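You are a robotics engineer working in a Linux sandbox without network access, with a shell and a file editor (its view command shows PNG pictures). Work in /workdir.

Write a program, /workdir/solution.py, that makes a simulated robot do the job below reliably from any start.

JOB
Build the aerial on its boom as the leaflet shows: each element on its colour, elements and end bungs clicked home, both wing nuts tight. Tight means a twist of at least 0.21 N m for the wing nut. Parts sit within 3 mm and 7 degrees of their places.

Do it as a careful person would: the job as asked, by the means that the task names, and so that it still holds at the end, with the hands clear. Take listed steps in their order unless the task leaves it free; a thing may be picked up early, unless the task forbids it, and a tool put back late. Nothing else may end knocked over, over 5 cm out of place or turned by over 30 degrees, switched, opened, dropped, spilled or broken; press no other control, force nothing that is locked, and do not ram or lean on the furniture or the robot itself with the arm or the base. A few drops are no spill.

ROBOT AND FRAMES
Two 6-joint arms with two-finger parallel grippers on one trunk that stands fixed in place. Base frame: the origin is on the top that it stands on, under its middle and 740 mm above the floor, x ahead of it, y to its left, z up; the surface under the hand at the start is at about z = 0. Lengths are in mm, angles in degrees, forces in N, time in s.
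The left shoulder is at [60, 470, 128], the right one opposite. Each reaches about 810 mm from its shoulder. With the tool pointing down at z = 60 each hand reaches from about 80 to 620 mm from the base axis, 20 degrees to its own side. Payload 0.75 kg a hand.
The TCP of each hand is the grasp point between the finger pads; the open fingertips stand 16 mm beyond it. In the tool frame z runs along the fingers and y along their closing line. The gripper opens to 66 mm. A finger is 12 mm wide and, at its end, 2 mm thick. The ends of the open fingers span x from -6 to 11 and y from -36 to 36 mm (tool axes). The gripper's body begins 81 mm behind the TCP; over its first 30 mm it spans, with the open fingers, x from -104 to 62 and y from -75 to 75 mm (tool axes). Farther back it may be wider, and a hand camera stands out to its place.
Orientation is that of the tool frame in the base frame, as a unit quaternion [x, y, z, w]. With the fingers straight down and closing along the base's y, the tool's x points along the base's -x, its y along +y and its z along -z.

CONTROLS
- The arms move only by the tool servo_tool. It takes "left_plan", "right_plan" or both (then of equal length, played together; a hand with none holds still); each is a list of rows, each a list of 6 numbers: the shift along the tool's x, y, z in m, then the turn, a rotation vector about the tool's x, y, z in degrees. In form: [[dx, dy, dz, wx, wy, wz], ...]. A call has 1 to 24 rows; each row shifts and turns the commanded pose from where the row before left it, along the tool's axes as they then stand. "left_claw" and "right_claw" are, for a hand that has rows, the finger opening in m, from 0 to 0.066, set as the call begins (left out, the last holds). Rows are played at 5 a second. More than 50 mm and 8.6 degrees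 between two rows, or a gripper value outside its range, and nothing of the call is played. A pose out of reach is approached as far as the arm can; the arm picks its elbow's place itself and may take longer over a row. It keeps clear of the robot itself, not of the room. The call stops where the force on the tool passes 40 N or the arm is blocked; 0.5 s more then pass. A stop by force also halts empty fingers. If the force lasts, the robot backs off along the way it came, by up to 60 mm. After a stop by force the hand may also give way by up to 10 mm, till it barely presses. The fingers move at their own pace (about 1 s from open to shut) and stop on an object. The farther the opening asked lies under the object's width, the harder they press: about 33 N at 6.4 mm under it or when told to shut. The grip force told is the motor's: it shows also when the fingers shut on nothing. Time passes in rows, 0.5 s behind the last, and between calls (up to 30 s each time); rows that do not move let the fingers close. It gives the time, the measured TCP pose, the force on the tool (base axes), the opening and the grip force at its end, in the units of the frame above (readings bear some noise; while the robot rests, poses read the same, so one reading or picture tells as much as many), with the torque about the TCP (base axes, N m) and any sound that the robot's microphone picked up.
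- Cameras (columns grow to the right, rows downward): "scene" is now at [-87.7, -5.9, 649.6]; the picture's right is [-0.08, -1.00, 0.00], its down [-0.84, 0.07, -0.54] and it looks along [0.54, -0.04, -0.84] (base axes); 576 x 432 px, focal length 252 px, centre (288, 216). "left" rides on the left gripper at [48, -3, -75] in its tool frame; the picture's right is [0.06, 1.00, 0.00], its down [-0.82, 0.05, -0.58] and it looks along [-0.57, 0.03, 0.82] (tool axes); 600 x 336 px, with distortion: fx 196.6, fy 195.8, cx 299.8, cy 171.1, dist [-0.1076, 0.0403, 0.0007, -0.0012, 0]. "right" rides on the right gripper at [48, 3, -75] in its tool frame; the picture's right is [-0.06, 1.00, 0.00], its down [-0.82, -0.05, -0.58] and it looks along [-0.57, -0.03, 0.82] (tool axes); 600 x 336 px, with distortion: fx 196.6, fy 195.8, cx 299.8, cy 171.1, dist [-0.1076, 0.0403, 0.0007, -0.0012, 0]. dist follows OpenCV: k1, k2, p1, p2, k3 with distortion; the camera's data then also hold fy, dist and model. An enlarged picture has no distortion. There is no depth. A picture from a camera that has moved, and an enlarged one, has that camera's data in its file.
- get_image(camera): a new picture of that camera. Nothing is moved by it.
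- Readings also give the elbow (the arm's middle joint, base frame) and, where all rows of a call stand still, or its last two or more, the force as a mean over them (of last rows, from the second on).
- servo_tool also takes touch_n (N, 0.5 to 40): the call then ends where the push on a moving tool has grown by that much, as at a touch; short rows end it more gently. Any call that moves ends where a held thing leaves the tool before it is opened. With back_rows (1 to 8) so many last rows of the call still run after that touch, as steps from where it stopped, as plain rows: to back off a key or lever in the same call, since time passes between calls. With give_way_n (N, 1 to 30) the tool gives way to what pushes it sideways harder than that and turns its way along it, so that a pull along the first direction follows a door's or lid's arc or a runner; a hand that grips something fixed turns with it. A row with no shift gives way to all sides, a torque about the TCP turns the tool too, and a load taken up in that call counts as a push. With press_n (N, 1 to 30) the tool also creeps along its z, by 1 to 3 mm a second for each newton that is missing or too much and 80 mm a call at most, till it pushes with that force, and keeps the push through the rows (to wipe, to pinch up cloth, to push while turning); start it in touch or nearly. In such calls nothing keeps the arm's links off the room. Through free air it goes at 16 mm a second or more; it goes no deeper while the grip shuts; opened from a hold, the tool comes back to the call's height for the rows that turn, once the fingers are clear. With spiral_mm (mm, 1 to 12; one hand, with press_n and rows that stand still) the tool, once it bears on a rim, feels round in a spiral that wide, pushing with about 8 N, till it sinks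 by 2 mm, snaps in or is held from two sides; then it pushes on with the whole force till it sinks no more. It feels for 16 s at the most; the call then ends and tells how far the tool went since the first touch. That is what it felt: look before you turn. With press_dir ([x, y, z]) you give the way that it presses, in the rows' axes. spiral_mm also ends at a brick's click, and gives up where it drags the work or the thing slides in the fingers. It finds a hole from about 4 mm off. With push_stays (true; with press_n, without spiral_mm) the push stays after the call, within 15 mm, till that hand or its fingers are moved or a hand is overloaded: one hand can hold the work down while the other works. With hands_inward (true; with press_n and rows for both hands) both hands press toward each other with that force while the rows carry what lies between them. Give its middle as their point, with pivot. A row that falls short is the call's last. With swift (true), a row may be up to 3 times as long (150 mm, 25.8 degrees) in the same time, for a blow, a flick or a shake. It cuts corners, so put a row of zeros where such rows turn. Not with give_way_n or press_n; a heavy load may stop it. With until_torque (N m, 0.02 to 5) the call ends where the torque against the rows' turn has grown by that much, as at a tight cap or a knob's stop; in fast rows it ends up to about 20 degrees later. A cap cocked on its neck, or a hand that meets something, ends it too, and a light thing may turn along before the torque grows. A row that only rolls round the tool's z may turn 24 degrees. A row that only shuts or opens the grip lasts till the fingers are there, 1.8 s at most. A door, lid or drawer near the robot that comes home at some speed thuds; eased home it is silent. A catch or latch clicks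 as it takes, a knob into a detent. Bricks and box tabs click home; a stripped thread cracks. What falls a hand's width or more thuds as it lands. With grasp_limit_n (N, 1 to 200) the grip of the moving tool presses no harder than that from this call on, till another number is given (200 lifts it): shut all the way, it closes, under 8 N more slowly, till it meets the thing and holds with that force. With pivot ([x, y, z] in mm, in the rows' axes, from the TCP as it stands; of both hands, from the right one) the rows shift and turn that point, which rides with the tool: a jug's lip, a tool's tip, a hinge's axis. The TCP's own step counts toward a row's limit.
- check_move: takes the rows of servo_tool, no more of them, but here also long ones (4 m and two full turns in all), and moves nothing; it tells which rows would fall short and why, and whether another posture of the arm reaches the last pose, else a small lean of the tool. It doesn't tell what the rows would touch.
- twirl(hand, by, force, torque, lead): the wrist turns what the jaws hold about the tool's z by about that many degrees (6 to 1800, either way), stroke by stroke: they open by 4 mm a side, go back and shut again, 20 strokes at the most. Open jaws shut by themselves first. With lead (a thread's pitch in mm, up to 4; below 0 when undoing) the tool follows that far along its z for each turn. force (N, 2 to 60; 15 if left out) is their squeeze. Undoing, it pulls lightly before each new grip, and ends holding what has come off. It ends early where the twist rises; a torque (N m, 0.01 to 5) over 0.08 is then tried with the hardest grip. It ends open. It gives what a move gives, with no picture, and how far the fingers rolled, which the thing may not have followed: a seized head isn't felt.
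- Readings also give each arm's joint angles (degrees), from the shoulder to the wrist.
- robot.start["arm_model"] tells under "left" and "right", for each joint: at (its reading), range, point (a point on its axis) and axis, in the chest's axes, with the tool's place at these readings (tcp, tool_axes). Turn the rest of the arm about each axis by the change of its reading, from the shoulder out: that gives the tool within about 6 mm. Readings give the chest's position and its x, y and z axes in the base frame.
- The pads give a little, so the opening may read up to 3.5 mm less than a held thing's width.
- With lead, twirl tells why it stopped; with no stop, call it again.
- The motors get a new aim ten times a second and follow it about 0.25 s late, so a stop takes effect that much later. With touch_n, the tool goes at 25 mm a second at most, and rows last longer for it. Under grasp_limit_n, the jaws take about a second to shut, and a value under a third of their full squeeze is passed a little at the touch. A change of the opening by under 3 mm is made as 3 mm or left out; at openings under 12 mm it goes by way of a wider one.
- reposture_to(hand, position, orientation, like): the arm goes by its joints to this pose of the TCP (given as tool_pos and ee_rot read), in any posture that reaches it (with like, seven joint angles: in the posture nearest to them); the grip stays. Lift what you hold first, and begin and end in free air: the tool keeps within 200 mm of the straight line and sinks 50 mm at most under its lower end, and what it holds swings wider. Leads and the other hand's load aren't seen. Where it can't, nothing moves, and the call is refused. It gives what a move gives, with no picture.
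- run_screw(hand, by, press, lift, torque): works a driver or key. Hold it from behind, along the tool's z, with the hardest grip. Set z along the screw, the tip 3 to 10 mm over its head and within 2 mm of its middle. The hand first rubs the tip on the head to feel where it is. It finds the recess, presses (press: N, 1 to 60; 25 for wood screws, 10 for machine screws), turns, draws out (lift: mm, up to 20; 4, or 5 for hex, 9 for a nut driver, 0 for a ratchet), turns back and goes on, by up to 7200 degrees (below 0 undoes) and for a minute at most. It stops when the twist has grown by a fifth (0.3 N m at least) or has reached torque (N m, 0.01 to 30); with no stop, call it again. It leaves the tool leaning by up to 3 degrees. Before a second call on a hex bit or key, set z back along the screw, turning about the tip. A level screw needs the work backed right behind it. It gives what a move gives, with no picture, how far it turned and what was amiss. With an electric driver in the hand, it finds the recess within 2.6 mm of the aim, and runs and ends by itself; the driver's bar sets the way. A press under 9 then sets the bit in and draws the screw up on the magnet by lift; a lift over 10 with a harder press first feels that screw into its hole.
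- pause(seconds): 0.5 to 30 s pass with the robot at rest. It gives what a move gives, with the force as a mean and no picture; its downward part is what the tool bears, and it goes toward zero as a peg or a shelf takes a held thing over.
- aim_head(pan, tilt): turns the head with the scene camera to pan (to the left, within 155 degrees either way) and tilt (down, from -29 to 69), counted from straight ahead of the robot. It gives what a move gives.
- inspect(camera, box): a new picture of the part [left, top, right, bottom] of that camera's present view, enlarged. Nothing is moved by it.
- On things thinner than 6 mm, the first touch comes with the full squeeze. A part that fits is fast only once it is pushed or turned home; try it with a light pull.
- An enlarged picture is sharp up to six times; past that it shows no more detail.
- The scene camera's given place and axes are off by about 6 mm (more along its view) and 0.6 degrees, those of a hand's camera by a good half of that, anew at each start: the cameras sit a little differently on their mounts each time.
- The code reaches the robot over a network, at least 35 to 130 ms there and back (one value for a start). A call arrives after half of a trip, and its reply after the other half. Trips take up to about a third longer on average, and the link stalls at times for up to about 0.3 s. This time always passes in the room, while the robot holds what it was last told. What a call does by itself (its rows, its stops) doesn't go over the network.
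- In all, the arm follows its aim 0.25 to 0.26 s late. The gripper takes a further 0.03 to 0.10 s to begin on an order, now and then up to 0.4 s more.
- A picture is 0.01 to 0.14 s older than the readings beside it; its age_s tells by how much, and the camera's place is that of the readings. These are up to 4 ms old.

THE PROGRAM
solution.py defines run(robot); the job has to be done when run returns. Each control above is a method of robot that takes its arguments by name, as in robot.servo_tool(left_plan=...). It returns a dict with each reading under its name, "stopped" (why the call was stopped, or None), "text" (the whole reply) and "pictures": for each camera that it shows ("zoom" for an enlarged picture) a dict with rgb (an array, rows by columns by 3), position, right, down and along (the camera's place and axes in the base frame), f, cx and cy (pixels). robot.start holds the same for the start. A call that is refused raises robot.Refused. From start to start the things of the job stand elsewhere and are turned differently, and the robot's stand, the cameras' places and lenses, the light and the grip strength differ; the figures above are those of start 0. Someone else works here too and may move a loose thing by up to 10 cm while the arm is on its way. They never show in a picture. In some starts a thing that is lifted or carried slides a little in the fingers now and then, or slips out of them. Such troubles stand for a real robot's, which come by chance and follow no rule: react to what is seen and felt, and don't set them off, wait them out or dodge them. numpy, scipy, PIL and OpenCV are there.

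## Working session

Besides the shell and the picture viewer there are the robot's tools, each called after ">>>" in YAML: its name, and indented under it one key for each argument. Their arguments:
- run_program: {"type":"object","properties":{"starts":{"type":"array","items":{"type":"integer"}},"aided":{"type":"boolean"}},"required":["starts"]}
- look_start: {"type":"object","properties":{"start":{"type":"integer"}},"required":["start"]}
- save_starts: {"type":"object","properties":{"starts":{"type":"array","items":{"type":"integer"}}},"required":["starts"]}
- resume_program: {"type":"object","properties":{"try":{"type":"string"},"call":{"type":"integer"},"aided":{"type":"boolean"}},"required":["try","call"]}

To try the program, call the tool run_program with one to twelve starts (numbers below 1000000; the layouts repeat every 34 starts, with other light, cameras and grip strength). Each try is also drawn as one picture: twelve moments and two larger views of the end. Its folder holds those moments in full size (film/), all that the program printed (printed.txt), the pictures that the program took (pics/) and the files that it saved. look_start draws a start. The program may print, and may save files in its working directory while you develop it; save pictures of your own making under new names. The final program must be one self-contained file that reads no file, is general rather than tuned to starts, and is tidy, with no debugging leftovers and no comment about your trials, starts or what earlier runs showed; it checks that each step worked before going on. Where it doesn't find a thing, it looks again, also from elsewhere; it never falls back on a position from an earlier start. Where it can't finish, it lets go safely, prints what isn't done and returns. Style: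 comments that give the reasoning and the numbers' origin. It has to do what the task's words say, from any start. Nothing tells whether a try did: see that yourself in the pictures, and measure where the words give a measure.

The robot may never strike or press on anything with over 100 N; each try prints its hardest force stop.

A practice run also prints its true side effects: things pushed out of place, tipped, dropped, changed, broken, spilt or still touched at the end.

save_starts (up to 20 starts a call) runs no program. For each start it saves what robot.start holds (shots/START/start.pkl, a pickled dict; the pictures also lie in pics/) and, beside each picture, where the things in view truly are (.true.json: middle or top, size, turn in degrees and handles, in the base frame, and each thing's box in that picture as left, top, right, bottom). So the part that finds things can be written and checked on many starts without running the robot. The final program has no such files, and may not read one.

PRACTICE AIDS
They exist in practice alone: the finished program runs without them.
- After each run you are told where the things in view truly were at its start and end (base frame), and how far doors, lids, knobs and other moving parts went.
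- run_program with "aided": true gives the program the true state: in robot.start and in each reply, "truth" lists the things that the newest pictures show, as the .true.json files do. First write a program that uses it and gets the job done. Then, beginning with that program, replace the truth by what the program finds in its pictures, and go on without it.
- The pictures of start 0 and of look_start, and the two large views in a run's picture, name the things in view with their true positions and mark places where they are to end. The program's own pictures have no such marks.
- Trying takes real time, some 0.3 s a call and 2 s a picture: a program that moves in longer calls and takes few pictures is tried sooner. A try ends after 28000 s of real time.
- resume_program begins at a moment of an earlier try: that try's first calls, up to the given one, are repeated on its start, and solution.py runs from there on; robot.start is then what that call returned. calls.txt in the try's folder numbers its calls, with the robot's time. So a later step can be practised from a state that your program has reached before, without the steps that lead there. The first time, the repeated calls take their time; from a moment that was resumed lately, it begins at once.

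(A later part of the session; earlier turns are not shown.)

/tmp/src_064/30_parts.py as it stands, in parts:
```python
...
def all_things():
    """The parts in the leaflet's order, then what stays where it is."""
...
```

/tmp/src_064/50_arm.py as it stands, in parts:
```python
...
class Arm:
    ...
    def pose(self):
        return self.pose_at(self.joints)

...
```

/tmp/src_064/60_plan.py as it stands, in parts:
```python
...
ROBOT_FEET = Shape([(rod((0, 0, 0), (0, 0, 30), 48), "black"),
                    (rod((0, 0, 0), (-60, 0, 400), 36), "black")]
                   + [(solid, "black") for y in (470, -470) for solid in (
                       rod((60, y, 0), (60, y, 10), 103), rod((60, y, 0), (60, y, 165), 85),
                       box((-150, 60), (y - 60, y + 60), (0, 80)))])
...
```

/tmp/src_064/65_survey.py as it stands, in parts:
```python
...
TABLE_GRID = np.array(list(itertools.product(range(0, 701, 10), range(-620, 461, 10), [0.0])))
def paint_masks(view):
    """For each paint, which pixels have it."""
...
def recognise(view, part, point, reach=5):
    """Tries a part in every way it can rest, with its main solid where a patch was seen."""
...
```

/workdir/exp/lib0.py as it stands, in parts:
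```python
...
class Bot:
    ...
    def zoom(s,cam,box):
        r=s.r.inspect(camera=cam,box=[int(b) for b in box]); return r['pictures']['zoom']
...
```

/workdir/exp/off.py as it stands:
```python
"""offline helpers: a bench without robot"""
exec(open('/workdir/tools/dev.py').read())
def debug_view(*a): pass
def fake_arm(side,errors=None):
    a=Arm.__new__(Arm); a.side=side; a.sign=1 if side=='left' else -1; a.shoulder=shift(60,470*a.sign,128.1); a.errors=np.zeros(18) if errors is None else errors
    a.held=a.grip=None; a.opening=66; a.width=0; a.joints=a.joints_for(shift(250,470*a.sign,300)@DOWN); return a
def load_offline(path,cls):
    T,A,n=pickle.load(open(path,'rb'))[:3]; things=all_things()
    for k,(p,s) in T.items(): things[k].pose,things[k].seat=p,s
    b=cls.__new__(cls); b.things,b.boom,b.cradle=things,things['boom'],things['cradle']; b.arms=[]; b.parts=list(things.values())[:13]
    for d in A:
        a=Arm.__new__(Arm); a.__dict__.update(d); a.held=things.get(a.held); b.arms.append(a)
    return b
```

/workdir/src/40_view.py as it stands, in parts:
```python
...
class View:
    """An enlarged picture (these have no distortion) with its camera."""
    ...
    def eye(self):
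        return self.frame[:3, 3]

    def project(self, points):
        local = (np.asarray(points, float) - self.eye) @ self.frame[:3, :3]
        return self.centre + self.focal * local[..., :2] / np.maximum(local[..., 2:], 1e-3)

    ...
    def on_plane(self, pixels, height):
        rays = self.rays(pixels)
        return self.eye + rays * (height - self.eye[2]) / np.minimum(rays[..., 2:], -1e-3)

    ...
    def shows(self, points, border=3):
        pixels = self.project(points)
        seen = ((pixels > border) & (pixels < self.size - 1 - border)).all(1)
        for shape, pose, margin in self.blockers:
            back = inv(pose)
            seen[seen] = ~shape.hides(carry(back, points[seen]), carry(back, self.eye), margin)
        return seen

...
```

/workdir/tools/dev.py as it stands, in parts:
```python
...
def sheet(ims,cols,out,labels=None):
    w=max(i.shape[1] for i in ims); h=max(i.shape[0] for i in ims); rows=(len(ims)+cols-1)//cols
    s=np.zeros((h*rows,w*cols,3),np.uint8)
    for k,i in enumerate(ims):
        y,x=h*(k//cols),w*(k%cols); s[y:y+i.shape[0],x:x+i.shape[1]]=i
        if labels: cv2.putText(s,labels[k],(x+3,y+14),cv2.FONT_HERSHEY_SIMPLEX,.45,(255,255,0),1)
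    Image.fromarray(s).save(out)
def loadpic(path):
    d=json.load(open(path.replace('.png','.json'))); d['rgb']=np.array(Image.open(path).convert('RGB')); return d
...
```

View /tmp/s.png

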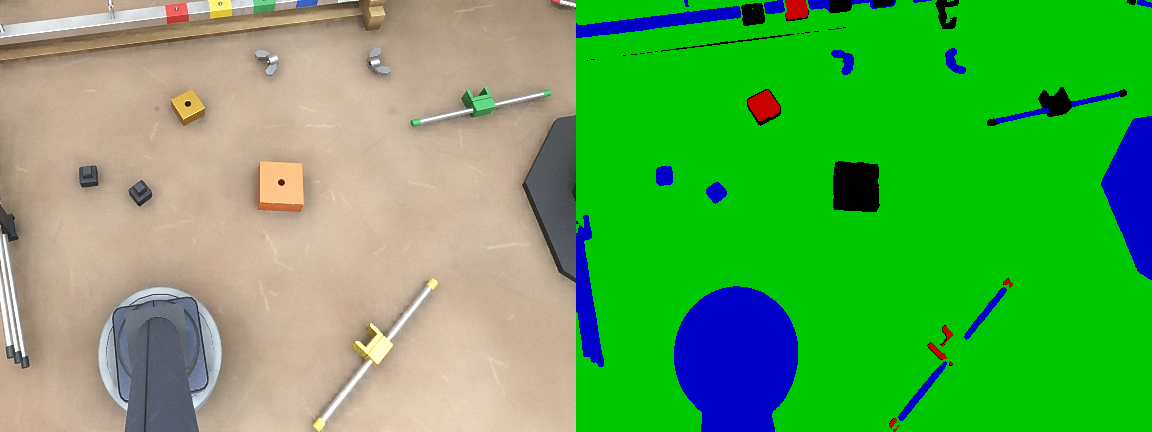

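```bash
cd /workdir; cat > /tmp/c.py <<'E'
exec(open('/workdir/exp/off.py').read())
d='/workdir/runs/064_start29/pics/'
def tones(view):
    logs = np.log(cv2.GaussianBlur(view.rgb.astype(np.float32), (0, 0), 1) + 8)
    t = np.dstack([logs[..., 0] - logs[..., 1], logs[..., 2] - logs[..., 1], logs.mean(2)])
    columns, rows = view.project(TABLE_GRID[view.shows(TABLE_GRID)]).astype(int).T
    m=np.median(t[rows, columns], 0); return t-m,m
v=View(loadpic(d+'009_zoom.png')); v.blockers=[(ROBOT_FEET,np.eye(4),0.)]
t,m=tones(v); print(m)
for n,(x,y) in dict(top=(378,347),rim=(361,350),tip=(433,284),brass=(195,108),table=(330,330),table2=(300,120),cover=(290,170),green=(482,104),band=(221,10)).items(): print(n,v.rgb[y,x],t[y,x])
ims=[]
for f in sorted(glob.glob(d+'*zoom.png'),key=lambda f:int(f.split('/')[-1].split('_')[0]))[:140]:
    w=View(loadpic(f)); c=w.on_plane(w.size/2,10)
    if np.linalg.norm(c[:2]-(-17,-180))<50:
        print(f); ims.append(w.rgb); w.blockers=[(ROBOT_FEET,np.eye(4),0.)]; M=paint_masks(w); ims.append(np.dstack([M['yellow'],M['table'],M['grey']]).astype(np.uint8)*200)
        t,m=tones(w); x,y=w.project(np.array([-17,-180,18.])).astype(int); print(m,w.rgb[y,x],t[y,x])
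        fit=recognise(w,all_things()['yellow element'],np.array([-23,-170,10.])); print(fit.support,fit.pose[:3,3])
sheet(ims[:4],2,'/tmp/s.png')
E
python3 /tmp/c.py; ls exp/sv*.pkl | wc -l; ls runs | wc -l; du -sh runs
```

```text
[ 0.11 -0.14  5.19]
top [252 251 208] [-0.11 -0.05  0.3 ]
rim [176 150  55] [ 0.02 -0.66 -0.29]
tip [255 254 170] [-0.11 -0.27  0.23]
brass [226 188  80] [ 0.06 -0.64 -0.11]
table [207 183 160] [0.01 0.01 0.07]
table2 [211 189 164] [-0.01  0.01  0.08]
cover [252 196 138] [ 0.13 -0.2   0.09]
green [100 213 135] [-0.83 -0.31 -0.18]
band [227 206  74] [-0.03 -0.73 -0.04]
/workdir/runs/064_start29/pics/042_zoom.png
[ 0.11 -0.14  5.19] [253 252 185] [-0.11 -0.17  0.27]
0.5954072880821618 [  -9.34 -172.67    8.69]
/workdir/runs/064_start29/pics/055_zoom.png
[ 0.11 -0.13  5.2 ] [254 254 182] [-0.11 -0.2   0.25]
0.6524724677965411 [  -9.2  -172.53    9.01]
/workdir/runs/064_start29/pics/057_zoom.png
[ 0.11 -0.13  5.2 ] [253 252 183] [-0.11 -0.19  0.25]
0.6366128259290923 [  -9.2  -172.52    9.04]
/workdir/runs/064_start29/pics/185_zoom.png
[ 0.11 -0.13  5.19] [252 251 183] [-0.11 -0.19  0.26]
0.5980189415652922 [  -9.19 -173.08    7.64]
/workdir/runs/064_start29/pics/186_zoom.png
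[ 0.11 -0.13  5.19] [253 252 183] [-0.11 -0.19  0.26]
0.3869560678961391 [ -39.31 -194.77    8.76]
/workdir/runs/064_start29/pics/219_zoom.png
[ 0.11 -0.13  5.19] [252 253 184] [-0.11 -0.19  0.26]
0.6103647560504006 [  -9.19 -173.08    7.68]
/workdir/runs/064_start29/pics/220_zoom.png
[ 0.11 -0.13  5.19] [250 250 180] [-0.11 -0.19  0.26]
0.5992113547502698 [  -9.42 -172.44    9.85]
/workdir/runs/064_start29/pics/251_zoom.png
[ 0.11 -0.13  5.19] [255 255 187] [-0.11 -0.18  0.27]
0.6049155800089644 [  -9.19 -173.09    7.65]
/workdir/runs/064_start29/pics/252_zoom.png
[ 0.11 -0.13  5.19] [254 253 184] [-0.11 -0.18  0.27]
0.38882916692299413 [ -39.32 -194.82    8.5 ]
/workdir/runs/064_start29/pics/282_zoom.png
[ 0.11 -0.13  5.19] [252 252 184] [-0.11 -0.18  0.26]
0.6089150309428616 [  -9.21 -173.09    7.65]
/workdir/runs/064_start29/pics/283_zoom.png
[ 0.11 -0.13  5.19] [255 255 188] [-0.11 -0.18  0.27]
0.604094915296672 [  -9.41 -172.44    9.82]
/workdir/runs/064_start29/pics/343_zoom.png
[ 0.11 -0.13  5.19] [254 252 185] [-0.1  -0.18  0.26]
0.5991213694621975 [  -9.19 -173.09    7.62]
/workdir/runs/064_start29/pics/344_zoom.png
[ 0.11 -0.13  5.19] [254 254 184] [-0.11 -0.19  0.26]
0.6045396859455886 [  -9.42 -172.44    9.86]
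20
128
14G	runs
```

```bash
cd /workdir; cat > /tmp/d.py <<'E'
import glob,re,collections
rows=collections.defaultdict(list)
for f in sorted(glob.glob('runs/0[4-6]*/printed.txt')):
    for l in open(f):
        m=re.match(r'\s+search (.*?) \[(.*?)\] ([\d.]+) ([\d.]+)',l)
        if m:
            s,sc=float(m[3]),float(m[4])
            if s>0.5: rows[m[1].replace('first ','').replace('second ','')].append((round(sc/s,2),s,f.split('/')[1],m[2]))
for k,v in rows.items():
    v.sort(); print(k,len(v),v[:7])
E
python3 /tmp/d.py
```

```text
(no output)
```

```bash
cd /workdir; cat > /tmp/e.py <<'E'
exec(open('/workdir/exp/off.py').read())
out=[]
for d in sorted(glob.glob('/workdir/runs/0[4-6]*')):
    fs=sorted(glob.glob(d+'/pics/*zoom.png'),key=lambda f:int(f.split('/')[-1].split('_')[0]))[:6]
    if len(fs)<6 or int(fs[0].split('/')[-1].split('_')[0])>12: continue
    row=[]
    for f in fs:
        v=View(loadpic(f)); v.blockers=[(ROBOT_FEET,np.eye(4),0.)]
        c,r=v.project(TABLE_GRID[v.shows(TABLE_GRID)]).astype(int).T
        px=cv2.GaussianBlur(v.rgb,(0,0),3)[r,c]
        row.append((np.median(px,0).astype(int).tolist(),int(np.percentile(px[:,0],90)),int(np.percentile(px[:,1],90))))
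    b=max(row,key=lambda r:r[0][1]); print(d.split('/')[-1],b)
E
python3 /tmp/e.py | sort -t'[' -k2 -n | tail -22
```

```text
064_start22 ([187, 156, 131], 196, 165)
060_start83 ([190, 160, 132], 205, 175)
064_start31 ([190, 161, 141], 201, 172)
047_start34 ([193, 154, 121], 206, 166)
043_start37 ([194, 160, 134], 202, 168)
047_start37 ([194, 160, 134], 202, 168)
064_start24 ([194, 161, 131], 206, 173)
064_start29 ([195, 174, 150], 210, 189)
060_start78 ([197, 163, 133], 204, 170)
043_start48 ([198, 156, 121], 204, 162)
047_start48 ([198, 156, 121], 204, 162)
040_start8 ([200, 190, 167], 214, 206)
060_start86 ([201, 170, 145], 209, 179)
047_start43 ([206, 163, 125], 219, 174)
043_start43 ([207, 163, 125], 218, 174)
060_start80 ([208, 170, 136], 222, 184)
043_start41 ([212, 171, 139], 225, 185)
047_start41 ([212, 171, 139], 225, 185)
064_start20 ([213, 168, 135], 225, 179)
060_start79 ([218, 185, 146], 232, 197)
043_start44 ([224, 189, 156], 233, 198)
047_start44 ([224, 189, 156], 233, 198)
```

```bash
cd /workdir; grep -h "search" runs/060_start83/* 2>/dev/null | head -5; ls runs/060_start83 | grep -v -E "^v[0-9]|^state" ; cat exp/dbg.py; ls runs/060_start83 | grep -E "^v" | head -3
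```

```text
[v3]  search reflector [  43. -705.] 0.26 0.0
[v4]  search reflector [  38. -719.] 0.25 0.0
[v5]  search reflector [356. 401.] 0.2 0.15
[v6]  search reflector [420. 256.] 0.69 0.69
[v7]  search dipole [  43. -705.] 0.1 0.0
calls.txt
film
film.png
log.txt
pics
printed.txt
solution.py

import os
np.set_printoptions(precision=2, suppress=True, linewidth=200)
_dbg=[0]
def debug_view(view,items,label):
    im=view.rgb.copy()
    for n,(shape,pose) in enumerate(items):
        for u in Outline(view,shape,pose,spacing=4,limit=1500).pixels:
            x,y=np.round(u).astype(int); im[y,x]=[(0,255,0),(255,0,255),(0,255,255),(255,255,0)][n%4]
    _dbg[0]+=1; cv2.putText(im,'%d %s'%(_dbg[0],label),(3,14),0,.5,(255,255,0),1)
    cv2.imwrite('v%03d.jpg'%_dbg[0],im[...,::-1],[1,88]); print('[v%d]'%_dbg[0],end='')
    if KEEP_VIEWS: pickle.dump(dict(label=label,rgb=cv2.imencode('.png',view.rgb)[1],focal=view.focal,centre=view.centre,frame=view.frame,pose=items[0][1],blockers=[(s.solids,p,m) for s,p,m in view.blockers]),open('v%03d.pkl'%_dbg[0],'wb'))
KEEP_VIEWS=True
import pickle, re
class Spy:
    """logs every call"""
    KNOWN=('tool_pos','ee_rot','wrist_force','torque','gripper_width','gripper_force','joint angles','elbow','chest','head pan','time','text','pictures','stopped','truth','joints allow','mean force','stops so far')
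    def __init__(s,robot):
        s._r=robot; s.start=robot.start; s.Refused=robot.Refused; s.n=0; s.f=open('log.txt','w'); s.loud=False; s.truth={}; s.t=0
    def __getattr__(s,name):
        fn=getattr(s._r,name)
        def call(**kw):
            r=fn(**kw); s.n+=1
            o={k:(len(v) if k.endswith('plan') else np.round(v,3).tolist() if isinstance(v,(float,list,tuple,np.ndarray)) else v) for k,v in kw.items()}
            line='#%d [%.0f] %s %s'%(s.n,_time.time()-_t0,name,o)
            sides=[h for h in('left','right') if h+'_plan' in kw or kw.get('hand')==h]
            for h in sides:
                line+=' t=%.0f p=%s q=%s F=%s T=%s w=%.1f g=%.0f'%(r['time'],np.array(r[h+'_tool_pos']),np.array(r[h+'_joint angles']),np.array(r.get(h+'_mean force',r[h+'_wrist_force'])),np.array(r[h+'_torque']),r[h+'_gripper_width'],r[h+'_gripper_force'])
            extra={k:v for k,v in r.items() if not any(x in k for x in s.KNOWN) and k not in('age_s',)}
            if extra: line+=' EXTRA %s'%extra
            if r.get('stopped'): line+=' STOP '+r['stopped']
            told=[l for l in r['text'].split('\n') if not re.match(r'(time|left|right|chest|head pan|truth|stops so|stopped)',l.strip())] if name not in('inspect','get_image') else []
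            told=[l for l in told if l.strip() and not re.match(r'\s*(played|all) ',l)]
            s.f.write(line+' | '+' / '.join(told)[:600]+'\n'); s.f.flush()
            if s.loud and name not in('inspect','get_image') or 'passed its limit' in (r.get('stopped') or ''): print('   ',line,'|',' / '.join(told)[:400])
            s.last=r; s.t=r.get('time',s.t)
            return r
        return call
v001.jpg
v001.pkl
v002.jpg
```

```bash
cd /workdir; cat > /tmp/d.py <<'E'
import glob,re,collections,pickle
rows=collections.defaultdict(list)
for f in sorted(glob.glob('runs/0[4-6]*/printed.txt')):
    for l in open(f):
        m=re.match(r'.*\[v(\d+)\]\s+search (.*?) \[(.*?)\] ([\d.]+) ([\d.]+)',l)
        if m:
            s,sc=float(m[4]),float(m[5])
            rows[m[2].replace('first ','').replace('second ','')].append((round(sc/max(s,.01),2),s,f.split('/')[1],int(m[1]),m[3]))
pickle.dump(dict(rows),open('/tmp/rows.pkl','wb'))
for k,v in rows.items():
    w=sorted(x for x in v if x[1]>0.5); print(k,len(v),len(w),w[:6])
E
python3 /tmp/d.py
```

```text
reflector 251 50 [(0.86, 0.66, '042_start19', 2, '451.  73.'), (0.98, 0.52, '043_start48', 7, '294. 428.'), (0.98, 0.53, '040_start19', 12, '289. 248.'), (0.98, 0.53, '043_start48', 19, '256. 447.'), (0.98, 0.54, '043_start48', 20, '259. 426.'), (0.98, 0.54, '047_start48', 20, '256. 447.')]
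dipole 172 39 [(0.98, 0.54, '040_start16', 18, '147. 283.'), (0.98, 0.54, '040_start16', 19, '159. 268.'), (0.98, 0.55, '043_start48', 206, '256.  78.'), (0.98, 0.57, '060_start80', 9, '238. 372.'), (1.0, 0.52, '040_start8', 28, '272. 447.'), (1.0, 0.53, '060_start72', 9, '328. 417.')]
red element 42 37 [(0.92, 0.74, '040_start19', 35, ' 384. -646.'), (0.93, 0.74, '060_start87', 23, ' 377. -657.'), (0.94, 0.77, '043_start53', 6, ' 377. -636.'), (0.94, 0.78, '047_start53', 6, ' 377. -637.'), (0.95, 0.59, '060_start86', 84, ' 403. -535.'), (0.95, 0.63, '060_start75', 13, ' 362. -335.')]
yellow element 62 40 [(0.94, 0.72, '047_start40', 22, ' 559. -358.'), (0.95, 0.78, '047_start53', 7, ' 380. -381.'), (0.95, 0.79, '043_start44', 9, ' 302. -553.'), (0.95, 0.8, '043_start41', 8, '452. -93.'), (0.95, 0.8, '047_start35', 13, ' 467. -276.'), (0.95, 0.8, '060_start78', 7, ' 295. -558.')]
green element 39 38 [(0.94, 0.77, '047_start34', 11, ' 484. -224.'), (0.95, 0.76, '060_start71', 14, ' 419. -227.'), (0.95, 0.79, '047_start35', 14, '435. -21.'), (0.96, 0.72, '040_start9', 25, ' 489. -137.'), (0.96, 0.72, '047_start37', 11, ' 419. -238.'), (0.96, 0.73, '047_start53', 8, ' 330. -472.')]
blue element 40 37 [(0.94, 0.66, '047_start40', 24, ' 510. -618.'), (0.94, 0.72, '043_start38', 19, ' 327. -482.'), (0.94, 0.78, '060_start84', 12, ' 244. -511.'), (0.95, 0.73, '040_start16', 25, ' 228. -505.'), (0.95, 0.74, '047_start37', 12, ' 607. -402.'), (0.95, 0.74, '047_start43', 10, ' 550. -344.')]
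white element 45 37 [(1.0, 0.56, '043_start37', 13, ' 367. -590.'), (1.0, 0.56, '047_start40', 25, ' 173. -273.'), (1.0, 0.57, '047_start37', 13, ' 366. -589.'), (1.0, 0.58, '040_start9', 27, ' 281. -526.'), (1.0, 0.6, '060_start71', 16, ' 370. -582.'), (1.0, 0.6, '060_start85', 34, ' 454. -226.')]
cover 41 38 [(0.98, 0.91, '047_start41', 12, ' 110. -116.'), (0.98, 0.91, '060_start80', 15, '  93. -141.'), (0.98, 0.92, '043_start44', 35, ' 433. -184.'), (0.98, 0.93, '040_start16', 27, ' 148. -287.'), (0.98, 0.93, '047_start36', 19, '  94. -238.'), (0.98, 0.93, '047_start37', 14, '  47. -233.')]
block 38 38 [(0.94, 0.86, '060_start78', 11, ' 429. -106.'), (0.95, 0.83, '060_start80', 16, '449.  56.'), (0.95, 0.84, '047_start48', 31, ' 391. -365.'), (0.95, 0.88, '043_start43', 13, '219. -50.'), (0.95, 0.93, '060_start75', 19, '249. -60.'), (0.96, 0.89, '060_start72', 20, '246. -97.')]
bung 149 80 [(0.0, 0.52, '040_start16', 41, '  80. -384.'), (1.0, 0.78, '060_start72', 21, '338. 100.'), (1.0, 0.78, '060_start85', 40, ' 274. -107.'), (1.0, 0.8, '040_start19', 50, '316.  29.'), (1.0, 0.8, '043_start37', 17, '260. 128.'), (1.0, 0.8, '043_start38', 24, '343.  85.')]
nut 516 100 [(0.0, 0.51, '040_start19', 465, '  94. -389.'), (0.0, 0.58, '040_start19', 379, '100. 389.'), (0.57, 0.67, '047_start42', 22, ' 182. -486.'), (0.58, 0.67, '047_start42', 19, ' 182. -486.'), (0.62, 0.66, '043_start42', 23, ' 182. -487.'), (0.66, 0.68, '043_start37', 19, '340. -30.')]
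```

```bash
cd /workdir; cat src/80_fit.py
```

```text
# ---------------------------------------------------------------------------------------------
# Fitting the parts to the boom, which lies loose in its cradle and slides along it at 1 N
# ---------------------------------------------------------------------------------------------

# Places tried for a hole that has 0.8 mm of play on its stud, in three rounds.
PECKS = [[0 * Z, *ring(0 * Z, UP, 1.2, 6)], [0 * Z, *ring(0 * Z, UP, 1.6, 8)],
         ring(0 * Z, UP, 2.6, 12)]
PUSHES = (4, 10, 15, 20, 24, 27, 30)        # N; push fits go home at 5 to about 25


class Fitter(Bench):

    def slide_boom(self, way):
        self.boom.pose = self.boom.pose @ shift(x=way)
        for part in self.parts:
            if part.seat is not None:
                part.pose = self.boom.pose @ part.seat

    def way_to_middle(self, most):
        """The shift, of `most` mm at most, toward the middle of the boom's play. The cradle's
        posts are in the way of the reflector's foot from -7 mm on, of the white element from 11."""
        slid = (inv(self.cradle.pose) @ self.boom.pose)[0, 3]
        return np.clip(2 - slid, -most, most) * self.boom.pose[:3, 0]

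    def aerial(self, parts):
        return joined([(self.boom.shape, np.eye(4))] + [(part.shape, part.seat) for part in parts])

    def see_boom(self, arm, point, reach=8, needed=True):
        """The boom's pose as this hand sees it round a point of it, true to 0.3 mm there.

        The mounted parts hide much of it, so they help to find it; but as some of them have
        play, the last fit is of the boom alone."""
        guess = self.boom.pose
        view = arm.picture_of(carry(guess, point + box(70 + 2 * reach, 50, (-20, 10))))
        near = [part for part in self.parts
                if part.seat is not None and abs(part.seat[0, 3] - point[0]) < 120]

        def fit_from(shape, start, deviations, reaches):
            lever = leverage(guess[:3, :3] @ (shape.middle - point))
            spread = lever @ local_spread(guess, deviations) @ lever.T
            return refine([view], shape, start, start, spread, reaches)

        self.hide_behind(view, arm, self.boom, *near)
        aerial = self.aerial(near)
        fit = best(fit_from(aerial, guess @ shift(x, y), (3, 3, 1, .5, .4, .5), (12, 6, 3))
                   for x in range(-reach, reach + 1, 2) for y in (-1.5, 1.5))
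        print('  aerial', round(fit.support, 2), carry(inv(guess) @ fit.pose, point) - point, gap(guess, fit.pose)[3:]) #DBG
        if fit.support < CHANCE:
            if needed:
                raise Trouble("the boom can't be made out")
            return guess
        view.blockers += [(part.shape, fit.pose @ part.seat, 0.5) for part in near]
        fit = fit_from(self.boom.shape, fit.pose, (.7, .7, .5, .3, .3, .3), (4, 3))
        debug_view(view, [(self.boom.shape, fit.pose)], 'boom %.2f' % fit.support); print('  boom', round(fit.support, 2), carry(inv(guess) @ fit.pose, point) - point, gap(guess, fit.pose)[3:]) #DBG
        if fit.support < CHANCE and not needed:
            return guess
        self.slide_boom((carry(inv(guess) @ fit.pose, point) - point)[0])
        return fit.pose

    def see_stud(self, arm, tip, rough):
        """The boom's pose as the tip of a stud alone gives it, true to 0.2 mm: the holes round it
        have play. Its height stays as calibrated, since that is what the camera tells worst."""
        stud = Shape([stud_solid(tip[0], tip[2])])
        guess = shift(*(carry(rough, tip) - carry(self.boom.pose, tip))[:2]) @ self.boom.pose
        view = arm.picture_of(carry(guess, tip + box(24, 24, (-10, 0))))
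        self.hide_behind(view, arm, self.boom)
        fit = locate([view], stud, [guess], 8, (2, 2, .01, .01, .01, .01), keep=3, restarts=0)
        debug_view(view, [(stud, fit.pose)], 'stud %.2f' % fit.support); print('  stud', round(fit.support, 2), gap(guess, fit.pose)[:3]) #DBG
        if fit.support < CHANCE:
            raise Trouble("the stud can't be made out")
        self.slide_boom((inv(self.boom.pose) @ fit.pose)[0, 3])
        return fit.pose

    def see_seated(self, arm, part, place):
        view = arm.picture_of(carry(place, box(80, 80, (-5, 25))))
        self.hide_behind(view, arm, part)
        fit = locate([view], part.shape, [place], 8, (3, 3, 3, 2, 2, 4))
        debug_view(view, [(part.shape, fit.pose)], 'seat %.2f' % fit.support); print('  seat', part.name, round(fit.support, 2), gap(place, fit.pose)) #DBG
        return fit

    def stations(self, part, seat, grip):
        """The tool's poses on the last of the way to a seat. A peg or stud is sighted from 32 mm
        to one side, where the part does not hide it and the camera looks nearly straight down.
        A bung leaves the boom's mouth in sight from as far back."""
        tool = self.boom.pose @ seat @ inv(grip)
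        if part.home.tip is None:
            inward = self.boom.pose[:3, :3] @ seat[:3, 2]
            return [shift(*-32 * inward) @ tool, tool]
        over = raised(tool, part.home.tip + 9 - seat[2, 3])
        return [shift(*tool[:3, :2] @ (-32, 8) * (1, 1, 0)) @ over, over, tool]

    def seat_for(self, arm, part, grip, things, spare=0):
        """The seat that this arm reaches most easily with this grip among `things`, or None.
        A plan keeps some mm and degrees to `spare`, as no part is gripped just as planned."""
        things = [thing for thing in things if thing not in (part, self.boom, self.cradle)]
        tall = Obstacles(things, above=62)      # the fingers work over all that is lower
        loose = Obstacles([thing for thing in things if thing.seat is None])
        width = abs(carry(grip, part.shape.solids[0])[:, 1]).max() * 2
        easiest, most = None, 1 + spare
        for seat in part.home.seats:
            tools = self.stations(part, seat, grip)
            ease = min(leeway(arm.joints_for(np.array(tools))).min(), 30)
            if ease > most and tools[0][2, 2] < -0.85 and all(
                    tall.arm_clear(arm, tool, width + 10, 2 + spare)
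                    and loose.clear(part.shape, tool @ grip, 4 + spare) for tool in tools):
                easiest, most = seat, ease
        if easiest is not None and part.home.tip is None:
            return easiest if self.bracing_hold(self.other(arm), easiest[0, 3], things) else None
        return easiest

    def sight(self, arm, seat):
        """Carries the held part over its peg or stud; gives the seat's pose in the base frame."""
        tip = np.array([seat[0, 3], 0, arm.held.home.tip])
        boom = self.see_boom(arm, tip, needed=not arm.held.on_stud)
        if arm.held.on_stud:
            boom = self.see_stud(arm, tip, boom)
        for under in self.on_top(tip[2]):
            # The bare boom bears out up to 0.4 of such a part's edges, the part itself over 0.55.
            if self.see_seated(arm, under, boom @ under.seat).support < 0.46:
                raise Trouble("the %s is no longer on its stud" % under.name)
        arm.move(raised(boom @ seat, tip[2] + 9 - seat[2, 3]) @ inv(arm.grip), 8.0)
        return boom @ seat

    def approach(self, arm):
        """Brings the held part to the first station of a seat, and gives that seat. If the part
        has swung in the fingers on the way, the seat and the station are chosen anew."""
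        part = arm.held
        for _ in range(3):
            seat = self.seat_for(arm, part, arm.grip, self.things.values())
            if seat is None:
                break
            station = self.stations(part, seat, arm.grip)[0]
            distance, angle = apart(arm.pose, station)
            if distance < 45 and angle < 25:
                arm.move(station, 8.0)
            else:
                self.travel(arm, station)
            if not self.check_grip(arm):
                break
            if apart(station, self.stations(part, seat, arm.grip)[0])[1] < 6:
                return seat
        raise Trouble("the %s can't be mounted as it is held" % part.name)

    @staticmethod
    def short_of(arm, place):
        """How far the held part still has to go down."""
        return (arm.pose @ arm.grip)[2, 3] - place[2, 3]

    def clip_on(self, arm, seat, _):
        """An element's legs meet the boom 9 mm over its seat and its peg 4 mm over it. If it
        stays that high, more force would only drive it up between the fingers."""
        if carry(seat @ inv(arm.grip), FINGERTIPS)[2] < BOOM_TOP + 1:
            raise Trouble("the %s sits too deep in the fingers" % arm.held.name)
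        place = self.sight(arm, seat)
        tool = place @ inv(arm.grip)
        arm.move(raised(tool, 12), 4.0)
        arm.settle(raised(tool, 12), 0.5, 1.2)
        arm.move(tool, 2.0)
        for force in PUSHES:
            high = self.short_of(arm, place) > (7 if force < 20 else 3.5)
            if arm.clicked or arm.reply["stopped"] or force > 4 and high:
                break
            arm.push(tool, -force * Z)
            print('  push', force, gap(tool, arm.pose), arm.force, arm.clicked) #DBG
        ease(arm)
        arm.relieve()
        return arm.clicked

    def peck(self, arm, place, entry, offsets):
        """Lowers the held part from just over its stud's tip, which it meets `entry` above its
        place, till it has gone 4 mm past that. Gives the place at which it did, or None."""
        for tried in (shift(*offset) @ place for offset in offsets):
            tool = tried @ inv(arm.grip)
            arm.move(raised(tool, entry + 3), 4.0)
            arm.settle(raised(tool, entry + 3), 0.45, 1.2)
            arm.move(raised(tool, entry - 7), 2.0)
            print('  peck', (tried - place)[:2, 3], gap(tool, arm.pose), 'past entry', round(entry - gap(tool, arm.pose)[2], 1), arm.force) #DBG
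            if self.short_of(arm, place) > entry - 4 and arm.force[2] < 10:
                arm.push(raised(tool, entry - 7), -3 * Z)       # only the joints may have stuck
                ease(arm)
                print('   push', gap(tool, arm.pose), arm.force) #DBG
            if self.short_of(arm, place) < entry - 4:
                return tried
            arm.relieve()
        return None

    def slip_on(self, arm, seat, attempt):
        """Lowers a part over a stud, and presses it down with 4 N."""
        entry = arm.held.home.tip - arm.held.home.roof - seat[2, 3]
        place = self.peck(arm, self.sight(arm, seat), entry, PECKS[attempt])
        grip = arm.grip
        if place is None or not self.check_grip(arm):
            return False
        # The hand also sinks where the part has only slid or tipped in the fingers.
        if apart(grip, arm.grip)[0] > 3 or grip[:3, 2] @ arm.grip[:3, 2] < np.cos(np.radians(10)):
            return False
        if arm.held.name == "reflector":        # it draws the boom along by the stud
            way = self.way_to_middle(20)
            arm.move(shift(*way) @ arm.pose, 2.0)
            self.slide_boom(way @ self.boom.pose[:3, 0])
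            place = shift(*way) @ place
            print('  centred', way, gap(place @ inv(grip), arm.pose), arm.force) #DBG
        # From here the stud guides the part, so the hand goes straight down from where it is.
        tool = place @ inv(grip)
        while self.short_of(arm, place) > 4 and arm.force[2] < 15:
            arm.move(raised(tool, max(0, self.short_of(arm, place) - 14)), 3.0)
            print('  down', gap(tool, arm.pose), arm.force) #DBG
        arm.relieve()
        arm.push(tool, -4 * Z)
        print('  push', gap(tool, arm.pose), arm.force) #DBG
        down = self.short_of(arm, place) < 3
        ease(arm)
        return down

    def boom_hold(self, arm, places, things, margin, height=33):
        """A hold on the boom from above, at one of these places along it, or None."""
        obstacles = Obstacles([thing for thing in things if thing not in (self.boom, self.cradle)])
        choice = [hold for x in places
                  for hold in holds((x, 0, height), Y, -Z, 15, leans=(15, -15))]
        for hold in sorted(choice, key=lambda hold: hold.use == "free"):
            tool = self.boom.pose @ hold.tool
            if leeway(arm.joints_for(tool)) > 8 and obstacles.can_take(arm, tool, hold, margin):
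                return hold
        return None

    def bracing_hold(self, arm, busy, things):
        """One that is well away from the other hand's work at x = `busy`."""
        places = -np.sign(busy) * np.array([120, 150, 95, 30, 0, 180, -30])
        return self.boom_hold(arm, places, things, 6)

    def hold_boom(self, arm, hold):
        self.travel(arm, self.boom.pose @ hold.tool @ shift(z=-30), opening=15 + PLAY)
        # A bare stretch of the boom tells nothing of its slide, so none is searched for.
        tool = self.see_boom(arm, carry(hold.tool, FINGERTIPS) + 12 * Z, 0) @ hold.tool
        arm.move(tool, 8.0)
        arm.settle(tool, 0.5, 1.5)
        arm.open_to(0)
        if not 10 < arm.opening < 18:
            raise Trouble("the %s hand missed the boom" % arm.side)

    def release_boom(self, arm, taken_at):
        self.slide_boom(gap(taken_at, arm.pose)[:3] @ self.boom.pose[:3, 0])
        arm.open_to(15 + PLAY)
        arm.move(arm.pose @ shift(z=-LOOK_BACK), 10.0)

    def hand_for_boom(self, places, **options):
        """An arm, called on, and its hold at one of these places; None twice if there is none."""
        for margin, arm in itertools.product((6, 3), self.arms):
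            hold = self.boom_hold(arm, places, self.things.values(), margin, **options)
            if hold is not None:
                self.call_on(arm)
                return arm, hold
        return None, None

    def centre_boom(self):
        """Slides the boom back if it has come within 3 mm of either end of its play. It is taken
        midway between the parts, which may be on by now."""
        if np.linalg.norm(self.way_to_middle(40)) < 6:
            return
        arm, hold = self.hand_for_boom((117, 70, 23, 164, -28, -110, -150))
        if hold is not None:
            self.hold_boom(arm, hold)
            taken_at = arm.pose
            arm.move(shift(*self.way_to_middle(40)) @ taken_at, 2.0)
            print('  centred', self.way_to_middle(40), gap(taken_at, arm.pose), arm.force) #DBG
            self.release_boom(arm, taken_at)
            self.park(arm)

    def right_boom(self, pose):
        """Puts back a boom that lies like this, with one end on a post of its cradle. Just over the
        posts the fingers close round that end, without gripping it, and sway till it drops."""
        lying = inv(self.boom.pose) @ pose
        end = max((225, -225), key=lambda x: abs(carry(lying, (x, 0, BOOM_AXIS))[1]))
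        self.slide_boom(lying[0, 3])
        arm, hold = self.hand_for_boom([end], height=BOOM_TOP + 2)
        if hold is not None:
            tool = self.boom.pose @ hold.tool
            self.travel(arm, tool @ shift(z=-35), opening=60)
            arm.move(tool, 8.0)
            arm.settle(tool, 1.0, 1.2)
            arm.open_to(18)
            for sway in (3, -3, 0):
                arm.move(tool @ shift(y=sway), 1.0)
                print('  righting', end, sway, arm.opening, gap(tool, arm.pose), arm.force) #DBG
            arm.open_to(40)
            arm.move(tool @ shift(z=-35), 8.0)
            self.park(arm)

    def plug_in(self, arm, seat, _):
        """The helper holds the boom against the push. Steps of 3 mm keep the joints moving one
        way, which steers the spigot to 0.6 mm. It is 10 mm long and rubs for the last 9."""
        helper, inward = self.other(arm), self.boom.pose[:3, :3] @ seat[:3, 2]
        end = np.array([np.sign(seat[0, 3]) * BOOM_END, 0, BOOM_AXIS])
        hold = self.bracing_hold(helper, end[0], [thing for thing in self.things.values()
                                                  if thing is not arm.held])
        if hold is None:
            raise Trouble("the %s hand can't get at the boom" % helper.side)
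        self.hold_boom(helper, hold)
        arm.note(helper.reply)
        for reach, backs in ((12, (25, 22, 19)), (0, (16, 13, 10.5, 8))):
            tool = self.see_boom(arm, end, reach) @ seat @ inv(arm.grip)
            for back in backs:
                arm.move(shift(*-back * inward) @ tool, 4.0)
                print('  in', back, gap(shift(*-back * inward) @ tool, arm.pose)[:3], arm.force) #DBG
        helper.note(arm.reply)
        brace = helper.pose
        for force in range(4, 32, 3):
            back = gap(arm.pose, tool)[:3] @ inward
            short = back + gap(brace, helper.pose)[:3] @ inward
            # From 28 N on the grips slip, so a spigot that bears on the rim is given up before.
            on_rim = short > 7.5 and -arm.force @ inward > 21
            if arm.clicked or arm.reply["stopped"] or on_rim or short < -3:
                break
            strain({arm: arm.aim_for(shift(*-back * inward) @ tool, force * inward),
                    helper: helper.aim_for(brace, -force * inward - 2 * Z)})
            print('  push', force, gap(tool, arm.pose), gap(brace, helper.pose), arm.force, helper.force, arm.clicked) #DBG
        ease(arm, helper)
        arm.relieve()
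        if not arm.clicked:
            arm.move(shift(*-20 * inward) @ arm.pose, 4.0)
        helper.note(arm.reply)
        self.release_boom(helper, brace)
        arm.note(helper.reply)
        return arm.clicked

    def mount(self, arm):
        part = arm.held
        fitting = (self.slip_on if part.on_stud else
                   self.plug_in if part.home.tip is None else self.clip_on)
        arm.clicked = False
        for attempt in range(len(PECKS)):
            seat = self.approach(arm)
            if fitting(arm, seat, attempt):
                self.let_go(arm, 30)
                return self.check_seat(arm, part, seat)
            self.lift_off(arm)
        raise Trouble("the %s does not go home" % part.name)

    def lift_off(self, arm):
        """Draws the held part straight up off any peg or stud."""
        arm.relieve()
        part, pose = arm.held, inv(self.boom.pose) @ arm.pose @ arm.grip
        if part.home.tip is not None and abs(pose[1, 3]) < 30 and pose[2, 3] < part.home.tip + 5:
            arm.move(raised(arm.pose, part.home.tip + 10 - pose[2, 3]), 4.0)

    def check_seat(self, arm, part, seat):
        """Sees the part and the boom from the same place, so that the arm's errors drop out.

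        What has clicked is home, and a wing nut sits askew till it is turned. Any other part is
        either round its stud or, to be beside it, 15 mm away at least. Depth is what the camera
        tells worst, and no part can sit too low, so only a part that sits high is off."""
        part.seat = seat
        self.slide_boom(0)
        point = np.array([np.clip(seat[0, 3], -BOOM_END, BOOM_END), 0, BOOM_TOP])
        for _ in range(2):
            place = self.see_boom(arm, point, 4, needed=False) @ seat
            if arm.clicked or "nut" in part.name:
                return
            fit = self.see_seated(arm, part, place)
            miss = gap(place, fit.pose)
            if (fit.support > SEEN and np.hypot(*miss[:2]) < 7 and -8 < miss[2] < 3
                    and np.linalg.norm(miss[3:]) < 7):
                return
            arm.move(arm.pose @ shift(z=-30), 10.0)
        part.lose()
        if fit.support > SEEN:
            self.take_back(arm, part, fit.pose)
        raise Trouble("the %s is not in its place" % part.name)

    def take_back(self, arm, part, pose):
        """Takes a part again, in the grip that has just let it go."""
        tool = pose @ inv(arm.grip)
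        arm.move(tool, 6.0)
        arm.settle(tool, 0.8, 1.0)
        arm.open_to(0)
        arm.held, part.pose = part, pose
```

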